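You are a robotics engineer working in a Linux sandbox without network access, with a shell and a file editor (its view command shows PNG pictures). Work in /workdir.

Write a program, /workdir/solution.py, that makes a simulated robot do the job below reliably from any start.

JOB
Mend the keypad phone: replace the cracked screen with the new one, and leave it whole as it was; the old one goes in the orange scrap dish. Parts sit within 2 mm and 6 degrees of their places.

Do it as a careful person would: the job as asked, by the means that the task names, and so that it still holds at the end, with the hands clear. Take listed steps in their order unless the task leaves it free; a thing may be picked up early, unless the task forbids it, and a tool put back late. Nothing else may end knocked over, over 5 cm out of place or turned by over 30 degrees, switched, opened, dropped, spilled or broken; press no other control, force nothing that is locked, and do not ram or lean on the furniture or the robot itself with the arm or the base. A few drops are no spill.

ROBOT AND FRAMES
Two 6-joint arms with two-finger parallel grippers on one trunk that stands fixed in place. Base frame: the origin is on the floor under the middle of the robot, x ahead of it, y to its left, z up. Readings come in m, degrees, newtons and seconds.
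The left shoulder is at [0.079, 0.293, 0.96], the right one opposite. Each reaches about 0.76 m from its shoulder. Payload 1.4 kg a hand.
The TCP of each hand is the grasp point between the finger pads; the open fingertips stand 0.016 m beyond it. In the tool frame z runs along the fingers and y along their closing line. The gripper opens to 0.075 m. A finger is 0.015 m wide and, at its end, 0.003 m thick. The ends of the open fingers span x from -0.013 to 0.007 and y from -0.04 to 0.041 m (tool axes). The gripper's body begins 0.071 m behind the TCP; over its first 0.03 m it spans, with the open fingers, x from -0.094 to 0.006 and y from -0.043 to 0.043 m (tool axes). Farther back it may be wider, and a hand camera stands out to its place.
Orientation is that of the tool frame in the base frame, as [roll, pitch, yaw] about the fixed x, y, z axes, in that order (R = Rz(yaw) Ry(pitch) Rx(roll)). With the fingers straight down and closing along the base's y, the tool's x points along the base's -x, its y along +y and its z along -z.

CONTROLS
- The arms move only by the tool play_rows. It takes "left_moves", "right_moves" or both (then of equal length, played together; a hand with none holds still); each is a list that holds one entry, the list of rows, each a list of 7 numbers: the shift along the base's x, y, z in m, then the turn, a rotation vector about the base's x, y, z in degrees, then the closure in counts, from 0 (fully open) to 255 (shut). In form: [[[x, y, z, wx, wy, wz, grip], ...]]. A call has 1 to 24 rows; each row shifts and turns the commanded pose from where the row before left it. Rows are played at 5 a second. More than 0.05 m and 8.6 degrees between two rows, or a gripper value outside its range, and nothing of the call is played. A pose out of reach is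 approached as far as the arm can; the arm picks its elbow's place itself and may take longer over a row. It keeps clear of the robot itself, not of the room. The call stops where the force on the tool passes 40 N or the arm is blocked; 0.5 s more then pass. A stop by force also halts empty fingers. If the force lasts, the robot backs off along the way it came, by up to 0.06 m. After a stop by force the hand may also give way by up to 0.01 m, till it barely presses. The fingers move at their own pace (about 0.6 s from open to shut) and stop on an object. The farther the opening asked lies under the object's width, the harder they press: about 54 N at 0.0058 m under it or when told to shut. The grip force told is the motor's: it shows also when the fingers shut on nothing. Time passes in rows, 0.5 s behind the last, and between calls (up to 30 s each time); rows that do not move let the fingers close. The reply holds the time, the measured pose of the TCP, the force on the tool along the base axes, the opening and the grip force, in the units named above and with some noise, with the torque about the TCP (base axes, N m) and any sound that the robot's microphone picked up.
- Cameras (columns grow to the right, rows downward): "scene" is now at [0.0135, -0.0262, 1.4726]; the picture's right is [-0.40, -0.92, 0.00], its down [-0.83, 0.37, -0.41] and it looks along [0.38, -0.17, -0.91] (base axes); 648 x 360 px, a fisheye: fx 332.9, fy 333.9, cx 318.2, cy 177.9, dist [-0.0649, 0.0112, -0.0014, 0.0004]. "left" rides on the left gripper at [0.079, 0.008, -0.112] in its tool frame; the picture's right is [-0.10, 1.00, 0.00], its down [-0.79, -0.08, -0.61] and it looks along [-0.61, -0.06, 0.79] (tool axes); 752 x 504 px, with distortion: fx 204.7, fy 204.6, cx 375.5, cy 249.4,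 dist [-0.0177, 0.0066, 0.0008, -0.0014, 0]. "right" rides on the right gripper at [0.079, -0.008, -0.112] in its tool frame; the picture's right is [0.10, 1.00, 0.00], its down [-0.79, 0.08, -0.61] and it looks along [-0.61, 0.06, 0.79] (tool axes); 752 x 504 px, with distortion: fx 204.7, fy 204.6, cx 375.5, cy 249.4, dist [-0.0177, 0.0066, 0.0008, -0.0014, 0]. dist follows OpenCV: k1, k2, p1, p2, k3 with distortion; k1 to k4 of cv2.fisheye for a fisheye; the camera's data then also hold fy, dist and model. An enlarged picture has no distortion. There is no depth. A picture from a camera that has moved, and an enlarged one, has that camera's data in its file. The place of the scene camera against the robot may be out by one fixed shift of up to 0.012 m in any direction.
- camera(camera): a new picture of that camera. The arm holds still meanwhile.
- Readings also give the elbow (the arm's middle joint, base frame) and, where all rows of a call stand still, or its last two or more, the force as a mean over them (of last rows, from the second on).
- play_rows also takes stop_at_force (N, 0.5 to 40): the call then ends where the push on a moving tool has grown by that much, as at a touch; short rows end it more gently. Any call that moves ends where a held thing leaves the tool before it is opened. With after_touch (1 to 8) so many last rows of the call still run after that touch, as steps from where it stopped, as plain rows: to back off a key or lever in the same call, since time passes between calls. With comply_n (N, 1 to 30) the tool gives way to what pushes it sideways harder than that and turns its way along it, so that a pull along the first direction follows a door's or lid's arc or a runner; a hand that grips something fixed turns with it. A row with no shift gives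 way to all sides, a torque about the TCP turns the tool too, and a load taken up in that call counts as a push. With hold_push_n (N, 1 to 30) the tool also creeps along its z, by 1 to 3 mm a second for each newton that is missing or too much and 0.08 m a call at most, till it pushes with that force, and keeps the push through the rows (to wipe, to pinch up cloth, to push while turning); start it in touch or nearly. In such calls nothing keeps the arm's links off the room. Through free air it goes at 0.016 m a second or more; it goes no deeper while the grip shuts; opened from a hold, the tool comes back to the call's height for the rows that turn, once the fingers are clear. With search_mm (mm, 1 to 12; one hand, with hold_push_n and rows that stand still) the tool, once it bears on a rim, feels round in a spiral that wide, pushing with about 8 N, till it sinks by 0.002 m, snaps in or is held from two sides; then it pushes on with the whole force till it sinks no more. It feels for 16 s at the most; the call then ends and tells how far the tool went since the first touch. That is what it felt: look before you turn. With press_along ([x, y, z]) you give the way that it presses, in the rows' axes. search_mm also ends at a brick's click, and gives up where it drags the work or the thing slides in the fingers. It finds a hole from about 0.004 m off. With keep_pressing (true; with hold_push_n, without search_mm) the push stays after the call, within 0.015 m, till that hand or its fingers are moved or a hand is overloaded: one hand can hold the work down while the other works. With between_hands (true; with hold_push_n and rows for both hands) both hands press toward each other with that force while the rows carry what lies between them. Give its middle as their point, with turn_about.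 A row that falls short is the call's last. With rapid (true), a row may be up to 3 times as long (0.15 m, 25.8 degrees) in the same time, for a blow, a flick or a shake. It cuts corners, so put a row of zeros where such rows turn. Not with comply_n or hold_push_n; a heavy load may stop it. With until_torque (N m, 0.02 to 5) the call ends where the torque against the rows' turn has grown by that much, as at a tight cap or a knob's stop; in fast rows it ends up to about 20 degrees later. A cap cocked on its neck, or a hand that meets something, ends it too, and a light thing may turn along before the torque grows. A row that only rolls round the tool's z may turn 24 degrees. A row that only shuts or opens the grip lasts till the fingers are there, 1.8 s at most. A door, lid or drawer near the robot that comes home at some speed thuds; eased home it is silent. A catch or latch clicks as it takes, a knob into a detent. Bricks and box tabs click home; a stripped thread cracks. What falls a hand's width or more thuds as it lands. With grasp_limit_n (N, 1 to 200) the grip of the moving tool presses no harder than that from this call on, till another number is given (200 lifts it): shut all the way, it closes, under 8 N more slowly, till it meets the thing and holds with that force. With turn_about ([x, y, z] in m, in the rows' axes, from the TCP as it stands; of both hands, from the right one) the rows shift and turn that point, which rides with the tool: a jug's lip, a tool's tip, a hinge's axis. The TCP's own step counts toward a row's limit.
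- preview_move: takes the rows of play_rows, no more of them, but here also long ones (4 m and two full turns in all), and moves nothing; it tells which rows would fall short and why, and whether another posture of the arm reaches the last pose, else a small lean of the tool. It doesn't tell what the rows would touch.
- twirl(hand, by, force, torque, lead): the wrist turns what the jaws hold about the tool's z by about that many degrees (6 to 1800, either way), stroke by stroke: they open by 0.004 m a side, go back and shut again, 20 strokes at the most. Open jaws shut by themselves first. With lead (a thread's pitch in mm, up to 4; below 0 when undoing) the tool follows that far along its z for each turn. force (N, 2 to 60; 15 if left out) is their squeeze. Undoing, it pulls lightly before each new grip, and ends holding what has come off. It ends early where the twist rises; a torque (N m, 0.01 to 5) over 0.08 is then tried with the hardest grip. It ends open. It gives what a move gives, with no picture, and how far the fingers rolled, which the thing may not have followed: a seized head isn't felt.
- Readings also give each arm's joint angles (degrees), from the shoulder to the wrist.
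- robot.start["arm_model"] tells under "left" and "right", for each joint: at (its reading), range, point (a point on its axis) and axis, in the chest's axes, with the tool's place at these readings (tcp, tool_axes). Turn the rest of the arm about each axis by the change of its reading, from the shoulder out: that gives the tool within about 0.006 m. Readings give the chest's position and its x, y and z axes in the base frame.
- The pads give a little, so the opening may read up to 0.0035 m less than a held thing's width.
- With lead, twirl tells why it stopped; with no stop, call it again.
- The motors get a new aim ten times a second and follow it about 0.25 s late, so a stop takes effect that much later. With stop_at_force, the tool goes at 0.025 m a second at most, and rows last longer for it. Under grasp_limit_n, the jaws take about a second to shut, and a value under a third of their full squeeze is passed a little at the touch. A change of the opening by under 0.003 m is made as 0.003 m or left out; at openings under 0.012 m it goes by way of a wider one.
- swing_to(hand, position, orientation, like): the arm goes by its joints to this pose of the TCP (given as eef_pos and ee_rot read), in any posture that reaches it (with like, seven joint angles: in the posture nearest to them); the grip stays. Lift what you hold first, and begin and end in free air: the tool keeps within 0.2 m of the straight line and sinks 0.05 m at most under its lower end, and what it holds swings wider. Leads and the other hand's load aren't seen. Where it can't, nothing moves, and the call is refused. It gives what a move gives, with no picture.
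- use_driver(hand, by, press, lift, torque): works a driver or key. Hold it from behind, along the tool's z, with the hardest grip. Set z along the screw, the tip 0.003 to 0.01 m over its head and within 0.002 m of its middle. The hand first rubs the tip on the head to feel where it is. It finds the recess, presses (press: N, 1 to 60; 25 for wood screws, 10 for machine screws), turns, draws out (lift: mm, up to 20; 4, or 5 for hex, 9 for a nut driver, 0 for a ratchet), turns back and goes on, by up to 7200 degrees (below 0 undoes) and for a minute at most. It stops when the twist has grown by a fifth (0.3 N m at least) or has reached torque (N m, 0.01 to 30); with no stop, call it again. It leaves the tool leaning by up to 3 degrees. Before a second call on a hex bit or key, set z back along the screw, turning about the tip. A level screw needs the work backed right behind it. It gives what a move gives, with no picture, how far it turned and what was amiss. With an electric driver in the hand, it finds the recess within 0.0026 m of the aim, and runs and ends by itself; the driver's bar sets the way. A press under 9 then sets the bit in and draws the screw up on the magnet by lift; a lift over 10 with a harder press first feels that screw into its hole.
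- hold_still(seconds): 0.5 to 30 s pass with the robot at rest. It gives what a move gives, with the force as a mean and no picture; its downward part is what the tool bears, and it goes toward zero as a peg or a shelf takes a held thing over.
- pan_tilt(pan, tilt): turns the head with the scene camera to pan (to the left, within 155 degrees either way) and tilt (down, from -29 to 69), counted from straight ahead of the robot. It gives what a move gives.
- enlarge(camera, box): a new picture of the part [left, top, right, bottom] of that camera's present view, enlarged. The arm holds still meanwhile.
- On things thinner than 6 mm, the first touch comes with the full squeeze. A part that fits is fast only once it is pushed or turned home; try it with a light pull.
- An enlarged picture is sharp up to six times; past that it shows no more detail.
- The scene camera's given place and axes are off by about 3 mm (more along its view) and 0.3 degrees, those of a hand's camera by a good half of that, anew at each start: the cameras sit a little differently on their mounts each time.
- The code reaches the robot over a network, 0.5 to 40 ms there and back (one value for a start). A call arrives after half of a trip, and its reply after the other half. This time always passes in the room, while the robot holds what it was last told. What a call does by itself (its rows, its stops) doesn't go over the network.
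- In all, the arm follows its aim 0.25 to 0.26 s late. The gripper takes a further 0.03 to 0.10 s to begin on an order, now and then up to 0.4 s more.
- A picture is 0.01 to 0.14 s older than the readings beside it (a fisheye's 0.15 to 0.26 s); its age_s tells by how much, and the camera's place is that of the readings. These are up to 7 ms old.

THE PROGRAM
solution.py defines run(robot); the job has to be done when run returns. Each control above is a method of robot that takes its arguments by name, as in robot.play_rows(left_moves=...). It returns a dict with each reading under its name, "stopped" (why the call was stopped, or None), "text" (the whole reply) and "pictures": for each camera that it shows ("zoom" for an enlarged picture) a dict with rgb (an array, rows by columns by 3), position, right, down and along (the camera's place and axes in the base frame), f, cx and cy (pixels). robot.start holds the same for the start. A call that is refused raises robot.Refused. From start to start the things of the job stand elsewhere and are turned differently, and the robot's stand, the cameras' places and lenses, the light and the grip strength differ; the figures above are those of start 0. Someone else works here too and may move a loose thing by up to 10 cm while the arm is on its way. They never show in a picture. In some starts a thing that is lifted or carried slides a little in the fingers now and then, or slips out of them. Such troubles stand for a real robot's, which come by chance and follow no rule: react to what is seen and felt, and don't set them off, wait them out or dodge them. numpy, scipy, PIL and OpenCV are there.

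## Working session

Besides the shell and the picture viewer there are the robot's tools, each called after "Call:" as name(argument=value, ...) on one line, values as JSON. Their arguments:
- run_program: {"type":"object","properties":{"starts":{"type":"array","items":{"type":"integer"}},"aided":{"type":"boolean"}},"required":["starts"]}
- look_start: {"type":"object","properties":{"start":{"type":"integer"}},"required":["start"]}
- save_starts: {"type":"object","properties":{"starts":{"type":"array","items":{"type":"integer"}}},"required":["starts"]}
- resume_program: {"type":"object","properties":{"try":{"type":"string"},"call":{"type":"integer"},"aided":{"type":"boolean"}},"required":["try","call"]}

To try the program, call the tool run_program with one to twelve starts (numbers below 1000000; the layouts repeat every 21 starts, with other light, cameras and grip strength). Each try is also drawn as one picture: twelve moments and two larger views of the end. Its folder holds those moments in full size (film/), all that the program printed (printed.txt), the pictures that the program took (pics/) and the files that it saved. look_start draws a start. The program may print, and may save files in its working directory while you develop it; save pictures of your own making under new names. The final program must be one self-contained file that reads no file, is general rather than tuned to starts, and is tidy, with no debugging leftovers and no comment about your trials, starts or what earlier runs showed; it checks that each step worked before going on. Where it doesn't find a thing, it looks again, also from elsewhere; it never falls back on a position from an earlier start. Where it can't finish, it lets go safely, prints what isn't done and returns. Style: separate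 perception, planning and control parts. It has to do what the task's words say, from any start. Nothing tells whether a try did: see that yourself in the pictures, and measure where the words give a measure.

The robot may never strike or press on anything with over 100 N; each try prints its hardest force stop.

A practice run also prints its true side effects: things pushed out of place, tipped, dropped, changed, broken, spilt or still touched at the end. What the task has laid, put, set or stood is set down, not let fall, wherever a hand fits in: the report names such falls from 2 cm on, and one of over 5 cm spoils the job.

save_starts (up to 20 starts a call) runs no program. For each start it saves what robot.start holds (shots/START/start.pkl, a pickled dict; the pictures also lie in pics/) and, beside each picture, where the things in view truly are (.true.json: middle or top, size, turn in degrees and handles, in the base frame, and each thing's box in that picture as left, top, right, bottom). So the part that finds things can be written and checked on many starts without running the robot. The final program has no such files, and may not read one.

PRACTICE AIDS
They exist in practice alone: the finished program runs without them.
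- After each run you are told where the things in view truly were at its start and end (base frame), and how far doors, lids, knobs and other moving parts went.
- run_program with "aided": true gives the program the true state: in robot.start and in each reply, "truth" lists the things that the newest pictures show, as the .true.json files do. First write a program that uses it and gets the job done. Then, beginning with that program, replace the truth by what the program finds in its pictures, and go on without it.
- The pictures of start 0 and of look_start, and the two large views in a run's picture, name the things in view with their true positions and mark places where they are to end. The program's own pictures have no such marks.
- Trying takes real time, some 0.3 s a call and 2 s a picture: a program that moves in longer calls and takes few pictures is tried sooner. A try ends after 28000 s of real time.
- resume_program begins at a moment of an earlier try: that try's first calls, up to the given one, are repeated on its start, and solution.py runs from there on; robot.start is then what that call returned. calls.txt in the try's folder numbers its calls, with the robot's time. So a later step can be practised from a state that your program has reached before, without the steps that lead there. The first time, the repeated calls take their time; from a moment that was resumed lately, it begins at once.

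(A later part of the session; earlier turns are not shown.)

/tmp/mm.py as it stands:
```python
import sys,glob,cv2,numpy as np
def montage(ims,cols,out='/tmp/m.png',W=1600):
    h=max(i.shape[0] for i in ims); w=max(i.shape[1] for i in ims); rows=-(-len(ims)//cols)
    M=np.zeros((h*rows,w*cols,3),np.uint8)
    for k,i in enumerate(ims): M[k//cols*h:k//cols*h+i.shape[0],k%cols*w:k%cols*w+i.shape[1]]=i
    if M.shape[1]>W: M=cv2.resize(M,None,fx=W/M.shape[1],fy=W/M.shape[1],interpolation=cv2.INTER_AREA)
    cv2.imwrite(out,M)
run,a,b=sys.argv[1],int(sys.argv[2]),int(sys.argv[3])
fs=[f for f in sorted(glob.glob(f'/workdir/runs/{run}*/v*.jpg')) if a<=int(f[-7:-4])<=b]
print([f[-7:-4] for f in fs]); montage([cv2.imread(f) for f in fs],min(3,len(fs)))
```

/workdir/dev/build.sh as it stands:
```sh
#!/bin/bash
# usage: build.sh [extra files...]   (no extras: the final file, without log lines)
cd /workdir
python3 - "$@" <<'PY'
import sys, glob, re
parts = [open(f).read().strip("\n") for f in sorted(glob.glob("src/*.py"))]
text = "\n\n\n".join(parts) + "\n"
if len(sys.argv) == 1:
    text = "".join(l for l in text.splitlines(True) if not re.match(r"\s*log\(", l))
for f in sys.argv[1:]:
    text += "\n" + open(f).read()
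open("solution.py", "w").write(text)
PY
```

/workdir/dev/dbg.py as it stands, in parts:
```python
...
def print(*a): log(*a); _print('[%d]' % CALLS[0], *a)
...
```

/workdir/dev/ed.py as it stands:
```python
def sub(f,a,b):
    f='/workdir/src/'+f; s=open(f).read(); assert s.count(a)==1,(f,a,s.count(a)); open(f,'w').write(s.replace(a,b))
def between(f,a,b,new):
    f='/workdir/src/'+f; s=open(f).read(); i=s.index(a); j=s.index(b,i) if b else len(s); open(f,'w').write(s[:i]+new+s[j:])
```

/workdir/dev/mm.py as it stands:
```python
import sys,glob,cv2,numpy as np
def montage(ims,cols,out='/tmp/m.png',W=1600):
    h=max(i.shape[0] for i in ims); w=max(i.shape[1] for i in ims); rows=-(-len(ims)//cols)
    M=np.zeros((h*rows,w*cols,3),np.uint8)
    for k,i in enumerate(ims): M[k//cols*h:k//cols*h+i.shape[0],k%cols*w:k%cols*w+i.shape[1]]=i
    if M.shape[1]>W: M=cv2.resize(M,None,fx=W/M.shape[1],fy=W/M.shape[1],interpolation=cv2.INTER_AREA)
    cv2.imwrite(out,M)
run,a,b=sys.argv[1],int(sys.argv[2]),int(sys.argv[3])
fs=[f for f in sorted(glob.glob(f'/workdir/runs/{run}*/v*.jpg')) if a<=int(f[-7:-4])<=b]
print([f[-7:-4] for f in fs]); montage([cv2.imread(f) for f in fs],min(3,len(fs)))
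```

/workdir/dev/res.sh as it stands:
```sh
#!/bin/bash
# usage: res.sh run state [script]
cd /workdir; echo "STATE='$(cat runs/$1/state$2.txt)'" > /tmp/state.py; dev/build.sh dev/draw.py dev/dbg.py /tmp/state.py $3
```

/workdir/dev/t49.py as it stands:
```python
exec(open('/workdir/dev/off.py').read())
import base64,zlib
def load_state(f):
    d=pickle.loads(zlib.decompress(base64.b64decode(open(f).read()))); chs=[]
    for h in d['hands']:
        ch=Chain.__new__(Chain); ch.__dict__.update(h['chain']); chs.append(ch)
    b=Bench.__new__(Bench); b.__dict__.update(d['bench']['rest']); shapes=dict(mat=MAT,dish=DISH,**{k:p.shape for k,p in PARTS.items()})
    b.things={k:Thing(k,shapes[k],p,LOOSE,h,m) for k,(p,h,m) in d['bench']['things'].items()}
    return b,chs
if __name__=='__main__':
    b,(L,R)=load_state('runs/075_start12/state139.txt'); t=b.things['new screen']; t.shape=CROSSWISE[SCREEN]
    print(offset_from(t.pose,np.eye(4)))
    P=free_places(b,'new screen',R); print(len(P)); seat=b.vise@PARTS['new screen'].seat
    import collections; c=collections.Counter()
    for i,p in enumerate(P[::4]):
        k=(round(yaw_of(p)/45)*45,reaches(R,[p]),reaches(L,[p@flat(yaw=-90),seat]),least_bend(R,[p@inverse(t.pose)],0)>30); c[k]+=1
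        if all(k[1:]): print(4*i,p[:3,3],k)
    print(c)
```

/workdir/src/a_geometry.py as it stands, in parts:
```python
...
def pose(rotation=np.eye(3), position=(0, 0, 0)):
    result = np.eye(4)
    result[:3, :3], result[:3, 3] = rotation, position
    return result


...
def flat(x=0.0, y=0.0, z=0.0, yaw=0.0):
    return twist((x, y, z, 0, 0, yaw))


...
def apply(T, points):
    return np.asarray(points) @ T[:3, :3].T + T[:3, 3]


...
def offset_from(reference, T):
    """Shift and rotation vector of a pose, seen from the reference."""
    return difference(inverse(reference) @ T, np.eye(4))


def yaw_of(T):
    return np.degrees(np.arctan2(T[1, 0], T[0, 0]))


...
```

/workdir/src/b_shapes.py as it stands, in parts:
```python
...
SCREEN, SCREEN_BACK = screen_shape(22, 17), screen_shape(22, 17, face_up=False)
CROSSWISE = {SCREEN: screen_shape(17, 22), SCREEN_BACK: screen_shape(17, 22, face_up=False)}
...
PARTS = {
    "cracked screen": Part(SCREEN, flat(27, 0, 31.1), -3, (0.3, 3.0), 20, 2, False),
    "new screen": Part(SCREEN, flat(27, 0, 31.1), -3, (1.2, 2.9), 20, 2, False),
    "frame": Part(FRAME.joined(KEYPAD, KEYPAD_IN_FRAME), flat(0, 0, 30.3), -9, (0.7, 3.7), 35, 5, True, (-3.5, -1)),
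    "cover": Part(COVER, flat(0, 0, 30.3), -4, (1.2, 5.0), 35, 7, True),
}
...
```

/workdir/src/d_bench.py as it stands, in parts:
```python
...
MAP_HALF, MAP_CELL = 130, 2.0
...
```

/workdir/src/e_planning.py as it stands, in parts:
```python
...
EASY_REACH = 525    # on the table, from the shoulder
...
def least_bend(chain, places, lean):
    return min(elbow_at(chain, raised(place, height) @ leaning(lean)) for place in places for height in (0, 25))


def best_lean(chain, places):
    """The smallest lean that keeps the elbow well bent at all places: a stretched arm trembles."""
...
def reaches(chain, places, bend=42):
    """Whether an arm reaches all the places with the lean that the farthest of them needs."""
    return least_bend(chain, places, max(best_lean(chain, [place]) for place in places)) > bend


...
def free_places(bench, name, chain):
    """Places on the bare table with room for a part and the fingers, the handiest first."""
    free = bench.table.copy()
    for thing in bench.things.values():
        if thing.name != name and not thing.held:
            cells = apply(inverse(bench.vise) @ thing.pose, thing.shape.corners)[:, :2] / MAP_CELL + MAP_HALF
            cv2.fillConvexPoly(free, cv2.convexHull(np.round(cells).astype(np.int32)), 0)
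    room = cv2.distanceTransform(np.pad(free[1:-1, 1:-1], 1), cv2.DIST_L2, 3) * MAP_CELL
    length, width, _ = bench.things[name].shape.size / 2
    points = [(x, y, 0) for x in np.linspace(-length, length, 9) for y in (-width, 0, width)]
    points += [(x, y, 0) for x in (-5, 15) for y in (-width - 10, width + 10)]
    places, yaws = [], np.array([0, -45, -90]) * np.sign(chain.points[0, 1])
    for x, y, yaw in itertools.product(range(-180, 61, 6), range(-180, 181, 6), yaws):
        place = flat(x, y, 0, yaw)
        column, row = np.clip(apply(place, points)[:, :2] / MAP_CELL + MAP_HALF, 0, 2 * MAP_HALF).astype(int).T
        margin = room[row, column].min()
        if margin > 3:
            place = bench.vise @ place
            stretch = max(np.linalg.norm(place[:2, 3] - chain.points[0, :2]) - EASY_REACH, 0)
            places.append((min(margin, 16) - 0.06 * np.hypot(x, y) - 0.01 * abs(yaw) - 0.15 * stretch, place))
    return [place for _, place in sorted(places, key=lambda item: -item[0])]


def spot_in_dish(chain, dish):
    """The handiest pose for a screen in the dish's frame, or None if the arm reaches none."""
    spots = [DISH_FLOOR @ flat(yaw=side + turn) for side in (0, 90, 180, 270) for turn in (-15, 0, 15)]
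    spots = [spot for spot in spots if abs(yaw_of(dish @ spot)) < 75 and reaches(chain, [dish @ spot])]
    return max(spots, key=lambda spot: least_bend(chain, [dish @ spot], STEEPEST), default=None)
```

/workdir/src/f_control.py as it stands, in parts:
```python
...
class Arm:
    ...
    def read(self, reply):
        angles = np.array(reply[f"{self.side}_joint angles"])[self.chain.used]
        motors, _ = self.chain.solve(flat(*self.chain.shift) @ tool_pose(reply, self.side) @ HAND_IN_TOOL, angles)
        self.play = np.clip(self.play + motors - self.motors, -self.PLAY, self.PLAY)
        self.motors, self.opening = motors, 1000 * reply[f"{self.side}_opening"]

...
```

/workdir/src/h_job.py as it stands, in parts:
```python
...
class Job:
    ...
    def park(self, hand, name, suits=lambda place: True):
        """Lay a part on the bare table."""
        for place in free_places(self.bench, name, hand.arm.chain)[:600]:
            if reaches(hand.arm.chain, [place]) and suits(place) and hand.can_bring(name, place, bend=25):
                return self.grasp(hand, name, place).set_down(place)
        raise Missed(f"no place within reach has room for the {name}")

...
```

Call:
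run_program(starts=[8,12,17,1,6,10,14,19])

```text
start 8: the program ran to its end; ended at 549 s after 338 calls; force stops 0; side effects: none; picture: runs/077_start8/film.png
truly, at the start (base frame, m): new screen middle [0.439, 0.196, 0.766], turned -100.0 degrees; keypad middle [0.388, 0.1, 0.786], turned -90.0 degrees; front cover middle [0.415, 0.1, 0.784], turned -90.0 degrees; cracked screen middle [0.442, 0.1, 0.783], turned -90.0 degrees; orange scrap dish top [0.34, -0.001, 0.754], turned -105.0 degrees; scrap dish middle [0.34, -0.001, 0.76], turned -105.0 degrees; screen rest middle [0.387, 0.239, 0.757], turned -100.0 degrees; kitchen scale tare button middle [0.534, 0.165, 0.769], slid to -0.0 (shut 0.0, open 0.002); kitchen scale middle [0.62, 0.22, 0.759], turned -90.0 degrees
truly, at the end (base frame, m): new screen middle [0.442, 0.1, 0.783], turned -90.0 degrees; keypad middle [0.388, 0.1, 0.786], turned -90.0 degrees; screen frame middle [0.415, 0.1, 0.783], turned -90.0 degrees; front cover middle [0.415, 0.1, 0.784], turned -90.0 degrees; cracked screen middle [0.34, -0.002, 0.756], turned -120.0 degrees; orange scrap dish top [0.34, -0.001, 0.754], turned -105.0 degrees; screen rest middle [0.387, 0.239, 0.757], turned -100.0 degrees; scrap dish middle [0.34, -0.001, 0.76], turned -105.0 degrees; kitchen scale tare button middle [0.534, 0.165, 0.769], slid to -0.0 (shut 0.0, open 0.002)
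truly, parts that move: kitchen scale tare button slides from 0 (shut) to 2 (open) mm: -0 at the start, -0 to -0 on the way, -0 at the end; tweezer leg turns from 0 (shut) to 3 (open) degrees: -0 at the start, -0 to -0 on the way, -0 at the end
[135] Trouble: the phone is not where it was expected.
[338] The phone is mended.

start 12: the program ran to its end; ended at 646 s after 377 calls; force stops 0; side effects: none; picture: runs/077_start12/film.png
truly, at the start (base frame, m): new screen middle [0.427, 0.209, 0.766], turned -99.0 degrees; keypad middle [0.388, 0.1, 0.786], turned -90.0 degrees; front cover middle [0.415, 0.1, 0.784], turned -90.0 degrees; cracked screen middle [0.442, 0.1, 0.783], turned -90.0 degrees; orange scrap dish top [0.34, -0.03, 0.754], turned -91.0 degrees; scrap dish middle [0.34, -0.03, 0.76], turned -91.0 degrees; screen rest middle [0.375, 0.252, 0.757], turned -99.0 degrees; kitchen scale tare button middle [0.534, 0.165, 0.769], slid to -0.0 (shut 0.0, open 0.002); kitchen scale middle [0.62, 0.22, 0.759], turned -90.0 degrees
truly, at the end (base frame, m): new screen middle [0.442, 0.1, 0.783], turned -90.0 degrees; keypad middle [0.388, 0.1, 0.786], turned -90.0 degrees; screen frame middle [0.415, 0.1, 0.783], turned -90.0 degrees; front cover middle [0.415, 0.1, 0.784], turned -90.0 degrees; cracked screen middle [0.339, -0.028, 0.756], turned -106.0 degrees; orange scrap dish top [0.34, -0.03, 0.754], turned -91.0 degrees; screen rest middle [0.375, 0.252, 0.757], turned -99.0 degrees; scrap dish middle [0.34, -0.03, 0.76], turned -91.0 degrees; kitchen scale tare button middle [0.534, 0.165, 0.769], slid to -0.0 (shut 0.0, open 0.002)
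truly, parts that move: kitchen scale tare button slides from 0 (shut) to 2 (open) mm: -0 at the start, -0 to -0 on the way, -0 at the end; tweezer leg turns from 0 (shut) to 3 (open) degrees: -0 at the start, -0 to -0 on the way, -0 at the end
[142] FACE DOWN
[148] on face True
[180] Trouble: the new screen is not where it was expected.
[377] The phone is mended.

start 17: the program ran to its end; ended at 715 s after 391 calls; force stops 0; side effects: none; picture: runs/077_start17/film.png
truly, at the start (base frame, m): new screen middle [0.488, 0.124, 0.766], turned -84.0 degrees; keypad middle [0.438, 0.0, 0.786], turned -90.0 degrees; front cover middle [0.465, 0.0, 0.784], turned -90.0 degrees; cracked screen middle [0.492, 0.0, 0.783], turned -90.0 degrees; orange scrap dish top [0.449, -0.219, 0.754], turned -72.0 degrees; screen rest middle [0.427, 0.152, 0.757], turned -84.0 degrees; scrap dish middle [0.449, -0.219, 0.76], turned -72.0 degrees; kitchen scale tare button middle [0.584, 0.065, 0.769], slid to -0.0 (shut 0.0, open 0.002); kitchen scale middle [0.67, 0.12, 0.759], turned -90.0 degrees
truly, at the end (base frame, m): new screen middle [0.492, 0.0, 0.783], turned -90.0 degrees; keypad middle [0.438, 0.0, 0.786], turned -90.0 degrees; screen frame middle [0.465, 0.0, 0.783], turned -90.0 degrees; front cover middle [0.465, 0.0, 0.784], turned -90.0 degrees; cracked screen middle [0.448, -0.217, 0.756], turned -72.0 degrees; orange scrap dish top [0.448, -0.216, 0.754], turned -72.0 degrees; scrap dish middle [0.448, -0.216, 0.76], turned -72.0 degrees; screen rest middle [0.427, 0.152, 0.757], turned -84.0 degrees
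truly, parts that move: kitchen scale tare button slides from 0 (shut) to 2 (open) mm: -0 at the start, -0 to -0 on the way, -0 at the end; tweezer leg turns from 0 (shut) to 3 (open) degrees: -0 at the start, -0 to -0 on the way, -0 at the end
[177] FACE DOWN
[182] on face True
[197] Trouble: stopped in row 23 (right hand): the held thing left the tool; the commanded pose is now the measured one.
[391] The phone is mended.

start 1: the program ran to its end; ended at 516 s after 309 calls; force stops 0; side effects: none; picture: runs/077_start1/film.png
truly, at the start (base frame, m): new screen middle [0.445, 0.225, 0.766], turned -76.0 degrees; keypad middle [0.388, 0.1, 0.786], turned -90.0 degrees; front cover middle [0.415, 0.1, 0.784], turned -90.0 degrees; cracked screen middle [0.442, 0.1, 0.783], turned -90.0 degrees; orange scrap dish top [0.376, 0.002, 0.754], turned -88.0 degrees; scrap dish middle [0.376, 0.002, 0.76], turned -88.0 degrees; screen rest middle [0.38, 0.244, 0.757], turned -76.0 degrees; kitchen scale tare button middle [0.534, 0.165, 0.769], slid to -0.0 (shut 0.0, open 0.002); kitchen scale middle [0.62, 0.22, 0.759], turned -90.0 degrees
truly, at the end (base frame, m): new screen middle [0.442, 0.1, 0.783], turned -90.0 degrees; keypad middle [0.388, 0.1, 0.786], turned -90.0 degrees; screen frame middle [0.415, 0.1, 0.783], turned -90.0 degrees; front cover middle [0.415, 0.1, 0.784], turned -90.0 degrees; cracked screen middle [0.375, 0.004, 0.756], turned -163.0 degrees; orange scrap dish top [0.376, 0.002, 0.754], turned -88.0 degrees; screen rest middle [0.38, 0.244, 0.757], turned -76.0 degrees; scrap dish middle [0.376, 0.002, 0.76], turned -88.0 degrees; kitchen scale tare button middle [0.534, 0.165, 0.769], slid to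 -0.0 (shut 0.0, open 0.002)
truly, parts that move: kitchen scale tare button slides from 0 (shut) to 2 (open) mm: -0 at the start, -0 to -0 on the way, -0 at the end; tweezer leg turns from 0 (shut) to 3 (open) degrees: -0 at the start, -0 to -0 on the way, -0 at the end
[143] FACE DOWN
[148] on face True
[309] The phone is mended.

start 6: the program ran to its end; ended at 544 s after 336 calls; force stops 0; side effects: none; picture: runs/077_start6/film.png
truly, at the start (base frame, m): new screen middle [0.524, 0.233, 0.766], turned -95.0 degrees; keypad middle [0.488, 0.15, 0.786], turned -90.0 degrees; front cover middle [0.515, 0.15, 0.784], turned -90.0 degrees; cracked screen middle [0.542, 0.15, 0.783], turned -90.0 degrees; orange scrap dish top [0.496, -0.05, 0.754], turned -54.0 degrees; screen rest middle [0.469, 0.272, 0.757], turned -95.0 degrees; scrap dish middle [0.496, -0.05, 0.76], turned -54.0 degrees; kitchen scale tare button middle [0.634, 0.215, 0.769], slid to -0.0 (shut 0.0, open 0.002)
truly, at the end (base frame, m): new screen middle [0.542, 0.15, 0.783], turned -90.0 degrees; keypad middle [0.488, 0.15, 0.786], turned -90.0 degrees; screen frame middle [0.515, 0.15, 0.783], turned -90.0 degrees; front cover middle [0.515, 0.15, 0.784], turned -90.0 degrees; cracked screen middle [0.496, -0.051, 0.756], turned -129.0 degrees; orange scrap dish top [0.496, -0.051, 0.754], turned -54.0 degrees; screen rest middle [0.469, 0.272, 0.757], turned -95.0 degrees; scrap dish middle [0.496, -0.051, 0.76], turned -54.0 degrees
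truly, parts that move: kitchen scale tare button slides from 0 (shut) to 2 (open) mm: -0 at the start, -0 to -0 on the way, -0 at the end; tweezer leg turns from 0 (shut) to 3 (open) degrees: -0 at the start, -0 to -0 on the way, -0 at the end
[172] FACE DOWN
[177] on face True
[336] The phone is mended.

start 10: the program ran to its end; ended at 730 s after 404 calls; force stops 0; side effects: none; picture: runs/077_start10/film.png
truly, at the start (base frame, m): new screen middle [0.481, 0.078, 0.766], turned -99.0 degrees; keypad middle [0.438, 0.0, 0.786], turned -90.0 degrees; front cover middle [0.465, 0.0, 0.784], turned -90.0 degrees; cracked screen middle [0.492, 0.0, 0.783], turned -90.0 degrees; orange scrap dish top [0.502, -0.107, 0.754], turned -118.0 degrees; screen rest middle [0.429, 0.12, 0.757], turned -99.0 degrees; kitchen scale tare button middle [0.584, 0.065, 0.769], slid to -0.0 (shut 0.0, open 0.002); scrap dish middle [0.502, -0.107, 0.76], turned -118.0 degrees; kitchen scale middle [0.67, 0.12, 0.759], turned -90.0 degrees
truly, at the end (base frame, m): new screen middle [0.492, 0.0, 0.783], turned -90.0 degrees; keypad middle [0.439, 0.0, 0.786], turned -90.0 degrees; screen frame middle [0.465, 0.0, 0.783], turned -90.0 degrees; front cover middle [0.465, 0.0, 0.784], turned -90.0 degrees; cracked screen middle [0.5, -0.106, 0.756], turned -43.0 degrees; orange scrap dish top [0.502, -0.106, 0.754], turned -118.0 degrees; screen rest middle [0.429, 0.12, 0.757], turned -99.0 degrees; scrap dish middle [0.502, -0.106, 0.76], turned -118.0 degrees
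truly, parts that move: kitchen scale tare button slides from 0 (shut) to 2 (open) mm: -0 at the start, -0 to -0 on the way, -0 at the end; tweezer leg turns from 0 (shut) to 3 (open) degrees: -0 at the start, -0 to -0 on the way, -0 at the end
[187] FACE DOWN
[192] on face True
[240] Trouble: the new screen is not where it was expected.
[404] The phone is mended.

start 14: the program ran to its end; ended at 528 s after 305 calls; force stops 0; side effects: none; picture: runs/077_start14/film.png
truly, at the start (base frame, m): new screen middle [0.507, 0.153, 0.766], turned -88.0 degrees; keypad middle [0.438, 0.05, 0.786], turned -90.0 degrees; front cover middle [0.465, 0.05, 0.784], turned -90.0 degrees; cracked screen middle [0.492, 0.05, 0.783], turned -90.0 degrees; orange scrap dish top [0.402, -0.087, 0.754], turned -97.0 degrees; scrap dish middle [0.402, -0.087, 0.76], turned -97.0 degrees; screen rest middle [0.448, 0.185, 0.757], turned -88.0 degrees; kitchen scale tare button middle [0.584, 0.115, 0.769], slid to -0.0 (shut 0.0, open 0.002); kitchen scale middle [0.67, 0.17, 0.759], turned -90.0 degrees
truly, at the end (base frame, m): new screen middle [0.492, 0.05, 0.783], turned -90.0 degrees; keypad middle [0.438, 0.05, 0.786], turned -90.0 degrees; screen frame middle [0.465, 0.05, 0.783], turned -90.0 degrees; front cover middle [0.465, 0.05, 0.784], turned -90.0 degrees; cracked screen middle [0.404, -0.086, 0.756], turned -113.0 degrees; orange scrap dish top [0.402, -0.087, 0.754], turned -97.0 degrees; screen rest middle [0.448, 0.185, 0.757], turned -88.0 degrees; scrap dish middle [0.402, -0.087, 0.76], turned -97.0 degrees
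truly, parts that move: kitchen scale tare button slides from 0 (shut) to 2 (open) mm: -0 at the start, -0 to -0 on the way, -0 at the end; tweezer leg turns from 0 (shut) to 3 (open) degrees: -0 at the start, -0 to -0 on the way, -0 at the end
[142] FACE DOWN
[147] on face True
[305] The phone is mended.

start 19: the program ran to its end; ended at 676 s after 271 calls; force stops 0; side effects: none; picture: runs/077_start19/film.png
truly, at the start (base frame, m): new screen middle [0.435, 0.05, 0.766], turned -93.0 degrees; keypad middle [0.388, -0.05, 0.786], turned -90.0 degrees; screen frame middle [0.415, -0.05, 0.783], turned -90.0 degrees; front cover middle [0.415, -0.05, 0.784], turned -90.0 degrees; cracked screen middle [0.442, -0.05, 0.783], turned -90.0 degrees; orange scrap dish top [0.435, -0.234, 0.754], turned -71.0 degrees; screen rest middle [0.379, 0.087, 0.757], turned -93.0 degrees; kitchen scale tare button middle [0.534, 0.015, 0.769], slid to -0.0 (shut 0.0, open 0.002); scrap dish middle [0.435, -0.234, 0.76], turned -71.0 degrees; kitchen scale middle [0.62, 0.07, 0.759], turned -90.0 degrees
truly, at the end (base frame, m): new screen middle [0.452, -0.135, 0.752], turned -91.0 degrees; keypad middle [0.384, 0.12, 0.769], turned -93.0 degrees; screen frame middle [0.411, 0.118, 0.766], turned -93.0 degrees; front cover middle [0.35, -0.148, 0.754], turned -90.0 degrees; cracked screen middle [0.436, -0.235, 0.756], turned -87.0 degrees; orange scrap dish top [0.435, -0.234, 0.754], turned -71.0 degrees; scrap dish middle [0.435, -0.234, 0.76], turned -71.0 degrees; screen rest middle [0.379, 0.087, 0.757], turned -93.0 degrees
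truly, parts that move: kitchen scale tare button slides from 0 (shut) to 2 (open) mm: -0 at the start, -0 to -0 on the way, -0 at the end; tweezer leg turns from 0 (shut) to 3 (open) degrees: -0 at the start, -0 to -0 on the way, -0 at the end
[181] FACE DOWN
[187] on face True
[262] Trouble: no place within reach has room for the new screen.
[264] Trouble: no place within reach has room for the new screen.
[265] Trouble: no place within reach has room for the new screen.
[266] Trouble: no place within reach has room for the new screen.
[267] Trouble: no place within reach has room for the new screen.
[268] Trouble: no place within reach has room for the new screen.
[271] Not done: put in the new screen; press the frame back on; press the cover back on; see the keypad in its place.
```

```bash
cd /workdir; awk '/FACE DOWN/{f=1} f' runs/077_start19/log.txt | grep -v "  end" | cut -c1-150 | head -24; cat > dev/t51.py <<'E'
__name__='x'
exec(open('/workdir/dev/t49.py').read())
b,(L,R)=load_state(sorted(glob.glob('runs/077_start19/state*'))[-1]); t=b.things['new screen']; t.shape=CROSSWISE[SCREEN]
print(offset_from(np.eye(4),t.pose),t.held); seat=b.vise@PARTS['new screen'].seat
print('seat lean',best_lean(L,[seat]),[ (l,round(least_bend(L,[seat],l))) for l in range(4,32,4)])
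import collections
for nm,ch,back in (('R',R,-90),('R',R,0),('L',L,0)):
  t.shape=CROSSWISE[SCREEN] if back else SCREEN
  P=free_places(b,'new screen',ch); print(nm,back,len(P)); c=collections.Counter()
  for i,p in enumerate(P[:600:3]):
    k=(round(yaw_of(p)/45)*45,int(reaches(ch,[p])),int(reaches(L,[p@flat(yaw=back),seat])),int(reaches(ch,[t.pose@flat(yaw=0 if back else -90),p],25))); c[k]+=1
  print(c)
E
python3 dev/t51.py; python3 - <<'E'
import cv2,numpy as np,glob
exec(open('dev/mm.py').read().split('run,a,b')[0])
fs=['runs/077_start8/v135.jpg','runs/077_start8/v130.jpg','runs/077_start12/v180.jpg','runs/077_start10/v240.jpg']+sorted(glob.glob('runs/077_start10/v23*.jpg'))[-1:]+sorted(glob.glob('runs/077_start19/v26*.jpg'))[:1]
fs=[f for f in fs if glob.glob(f)]
print(fs); montage([cv2.imread(f) for f in fs],3)
E
grep -B6 -A3 "Trouble" runs/077_start8/log.txt runs/077_start12/log.txt runs/077_start10/log.txt | sed 's/runs.077_//; s/.log.txt//' | grep -v "  end"
```

```text
[181] FACE DOWN
[187] sides [[500, 0], [503, 3], [503, 3], [503, 503]]
[187] found new screen 0.84 [ 37.53 -87.65   2.92  -0.36   1.05  -0.12] [44. 34.  4.] 9
[187] on face True
[197] grip new screen 33.1 -1.49 -1.81 0.94
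[207] touch new screen [ 0.37  0.25  1.12  0.   -0.18  0.1 ]
[228] grip new screen 33.0 1.16 2.19 0.71
[238] offer 0.84 [-2.68  1.44 -3.84  0.51  1.02  0.54] (np.float32(19.026182), np.float32(1.5093899))
[240] offer 0.84 [-0.53  1.73 -1.24 -0.02 -0.31  0.51] (np.float32(18.252031), np.float32(1.1185261))
[242] offer 0.75 [-0.29  0.31 -0.1   0.13 -0.04 -0.02] (np.float32(15.407913), np.float32(1.0977757))
[244] taken 43.1 [-2.36  0.58 -1.1   0.02 -0.06  0.04]
[258] touch new screen [ 0.27  0.06  0.43  0.06  0.05 -0.04]
[262] sides [[500, 0], [503, 3], [503, 3], [503, 503]]
[262] Trouble: no place within reach has room for the new screen.
[264] == put in the new screen 514.0
[264] Trouble: no place within reach has room for the new screen.
[265] == put in the new screen 544.9
[265] Trouble: no place within reach has room for the new screen.
[266] == put in the new screen 575.8
[266] Trouble: no place within reach has room for the new screen.
[267] == put in the new screen 606.7
[267] Trouble: no place within reach has room for the new screen.
[268] == put in the new screen 637.6
[268] Trouble: no place within reach has room for the new screen.
[ 449.35 -130.94  754.44   -0.55   -0.24   -0.94] False
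seat lean 30 [(4, 0), (8, 0), (12, 28), (16, 43), (20, 53), (24, 61), (28, 68)]
R -90 356
Counter({(90, 1, 0, 1): 41, (0, 0, 1, 0): 29, (45, 1, 0, 1): 22, (0, 1, 0, 1): 13, (0, 1, 1, 1): 11, (45, 1, 1, 1): 3})
R 0 411
Counter({(90, 1, 0, 1): 52, (45, 1, 0, 1): 40, (0, 0, 0, 0): 25, (0, 1, 0, 1): 20})
L 0 413
Counter({(0, 0, 0, 0): 45, (-90, 1, 1, 0): 38, (-90, 0, 0, 0): 19, (-45, 1, 0, 0): 15, (-45, 1, 1, 0): 10, (-45, 0, 0, 0): 8, (0, 1, 0, 0): 3})
['runs/077_start8/v135.jpg', 'runs/077_start12/v180.jpg', 'runs/077_start10/v240.jpg', 'runs/077_start10/v236.jpg', 'runs/077_start19/v262.jpg']
start8-[127] taken 43.2 [-1.25 -0.22  0.34  0.28 -0.43  0.02]
start8:[135] Trouble: the phone is not where it was expected.
start8-[136] == put in the new screen 214.8
--
start12:[180] Trouble: the new screen is not where it was expected.
--
start10-[234] grip new screen 33.1 1.47 0.99 0.69
start10:[240] Trouble: the new screen is not where it was expected.
start10-[241] == put in the new screen 434.0
```

View /tmp/m.png

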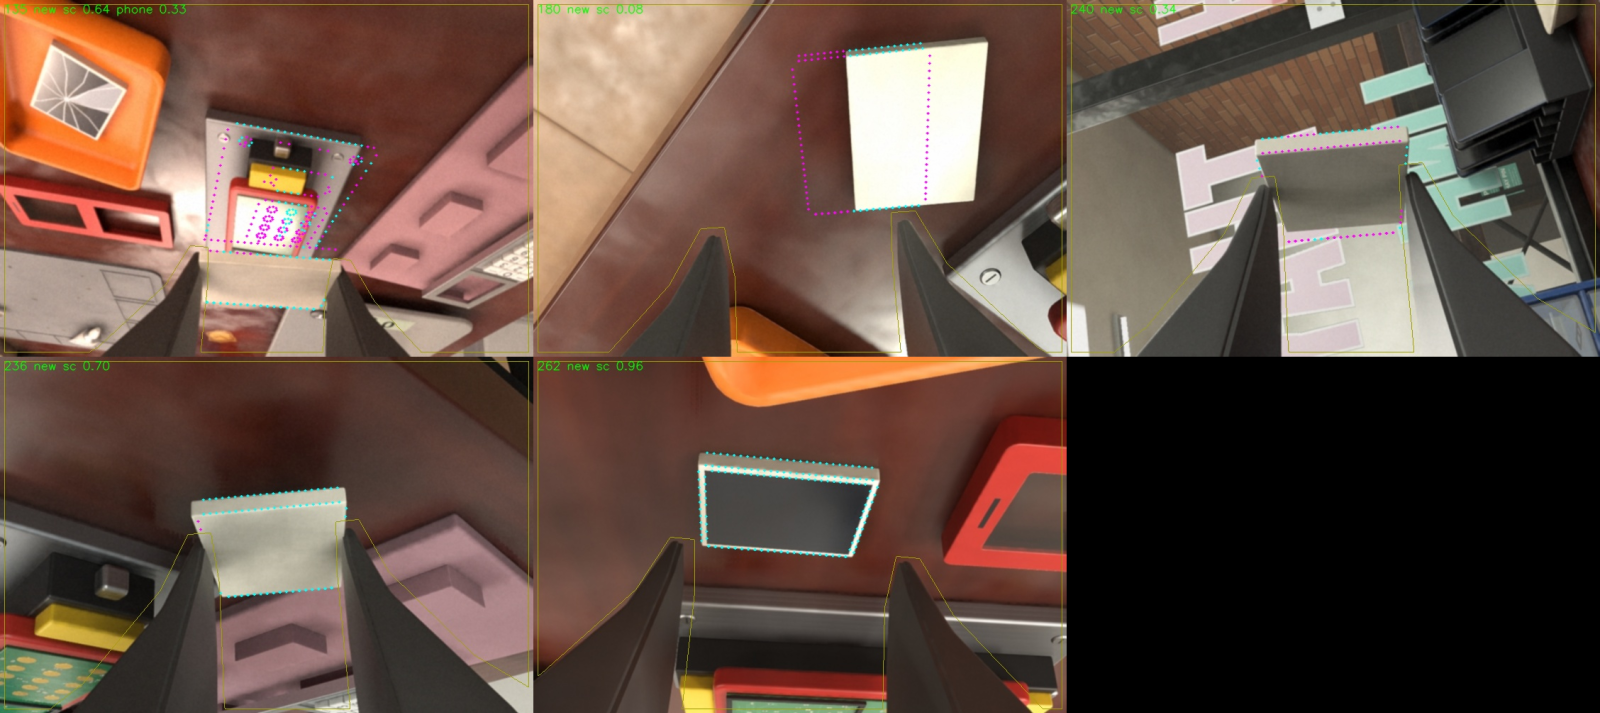

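```bash
cd /workdir; cat > /tmp/e.py <<'E'
exec(open('/workdir/dev/ed.py').read())
between('e_planning.py','    places, yaws = [], np.array','\n\ndef spot_in_dish','''    places, shoulder = [], chain.points[0]
    for x, y, yaw in itertools.product(range(-180, 61, 6), range(-180, 181, 6), range(-90, 91, 45)):
        place = flat(x, y, 0, yaw)
        column, row = np.clip(apply(place, points)[:, :2] / MAP_CELL + MAP_HALF, 0, 2 * MAP_HALF).astype(int).T
        margin = room[row, column].min()
        if margin > 3:
            place, awkward = bench.vise @ place, yaw * shoulder[1] > 0
            stretch = max(np.linalg.norm(place[:2, 3] - shoulder[:2]) - EASY_REACH, 0)
            cost = 0.06 * np.hypot(x, y) + 0.01 * abs(yaw) + 0.15 * stretch + 100 * awkward - min(margin, 16)
            places.append((cost, place))
    return [place for _, place in sorted(places, key=lambda item: item[0])]
''')
sub('h_job.py','hand.arm.chain)[:600]:','hand.arm.chain):')
E
python3 /tmp/e.py; sed -n '/^def free_places/,/^def spot/p' src/e_planning.py | tail -18; ls runs/077_start19/state*; cat > /tmp/after.py <<'E'
def AFTER(job): pass
E
dev/res.sh 077_start19 264 /tmp/after.py
```

```text
    room = cv2.distanceTransform(np.pad(free[1:-1, 1:-1], 1), cv2.DIST_L2, 3) * MAP_CELL
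    length, width, _ = bench.things[name].shape.size / 2
    points = [(x, y, 0) for x in np.linspace(-length, length, 9) for y in (-width, 0, width)]
    points += [(x, y, 0) for x in (-5, 15) for y in (-width - 10, width + 10)]
    places, shoulder = [], chain.points[0]
    for x, y, yaw in itertools.product(range(-180, 61, 6), range(-180, 181, 6), range(-90, 91, 45)):
        place = flat(x, y, 0, yaw)
        column, row = np.clip(apply(place, points)[:, :2] / MAP_CELL + MAP_HALF, 0, 2 * MAP_HALF).astype(int).T
        margin = room[row, column].min()
        if margin > 3:
            place, awkward = bench.vise @ place, yaw * shoulder[1] > 0
            stretch = max(np.linalg.norm(place[:2, 3] - shoulder[:2]) - EASY_REACH, 0)
            cost = 0.06 * np.hypot(x, y) + 0.01 * abs(yaw) + 0.15 * stretch + 100 * awkward - min(margin, 16)
            places.append((cost, place))
    return [place for _, place in sorted(places, key=lambda item: item[0])]


def spot_in_dish(chain, dish):
runs/077_start19/state006.txt
runs/077_start19/state017.txt
runs/077_start19/state041.txt
runs/077_start19/state078.txt
runs/077_start19/state132.txt
runs/077_start19/state264.txt
runs/077_start19/state265.txt
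runs/077_start19/state266.txt
runs/077_start19/state267.txt
runs/077_start19/state268.txt
```

Call:
resume_program(try="077_start19", call=264)

```text
start 19: the program ran to its end; ended at 757 s after 140 calls; force stops 0; side effects: none; picture: runs/078_start19/film.png
truly, at the start (base frame, m): new screen middle [0.435, 0.05, 0.766], turned -93.0 degrees; keypad middle [0.388, -0.05, 0.786], turned -90.0 degrees; screen frame middle [0.415, -0.05, 0.783], turned -90.0 degrees; front cover middle [0.415, -0.05, 0.784], turned -90.0 degrees; cracked screen middle [0.442, -0.05, 0.783], turned -90.0 degrees; orange scrap dish top [0.435, -0.234, 0.754], turned -71.0 degrees; screen rest middle [0.379, 0.087, 0.757], turned -93.0 degrees; kitchen scale tare button middle [0.534, 0.015, 0.769], slid to -0.0 (shut 0.0, open 0.002); scrap dish middle [0.435, -0.234, 0.76], turned -71.0 degrees; kitchen scale middle [0.62, 0.07, 0.759], turned -90.0 degrees
truly, at the end (base frame, m): new screen middle [0.442, -0.05, 0.783], turned -90.0 degrees; keypad middle [0.388, -0.05, 0.786], turned -90.0 degrees; screen frame middle [0.415, -0.05, 0.783], turned -90.0 degrees; front cover middle [0.415, -0.05, 0.784], turned -90.0 degrees; cracked screen middle [0.436, -0.235, 0.756], turned -87.0 degrees; orange scrap dish top [0.435, -0.234, 0.754], turned -71.0 degrees; scrap dish middle [0.435, -0.234, 0.76], turned -71.0 degrees; screen rest middle [0.379, 0.087, 0.757], turned -93.0 degrees
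truly, parts that move: kitchen scale tare button slides from 0 (shut) to 2 (open) mm: -0 at the start, -0 to -0 on the way, -0 at the end; tweezer leg turns from 0 (shut) to 3 (open) degrees: -0 at the start, -0 to -0 on the way, -0 at the end
[404] The phone is mended.
```

```bash
cd /workdir; mkdir -p dev/old/v5; cp src/*.py dev/old/v5/; dev/build.sh; python3 -c "import solution"; wc -l solution.py; awk 'length>120{print FILENAME": "FNR}' solution.py; grep -n "log(\|open(\|pickle" solution.py; python3 -m pyflakes solution.py 2>&1 | head; python3 - <<'E'
import re,collections
s=open('/workdir/solution.py').read()
c=collections.Counter(re.findall(r'[A-Za-z_]\w*',s))
names=set(re.findall(r'def (\w+)',s))|set(re.findall(r'^\s*([A-Z_]{3,})\b',s,re.M))
print([n for n in names if c[n]<2])
E
cp solution.py dev/final_v5.py
```

```text
1648 solution.py
python3.13: No module named pyflakes
[]
```

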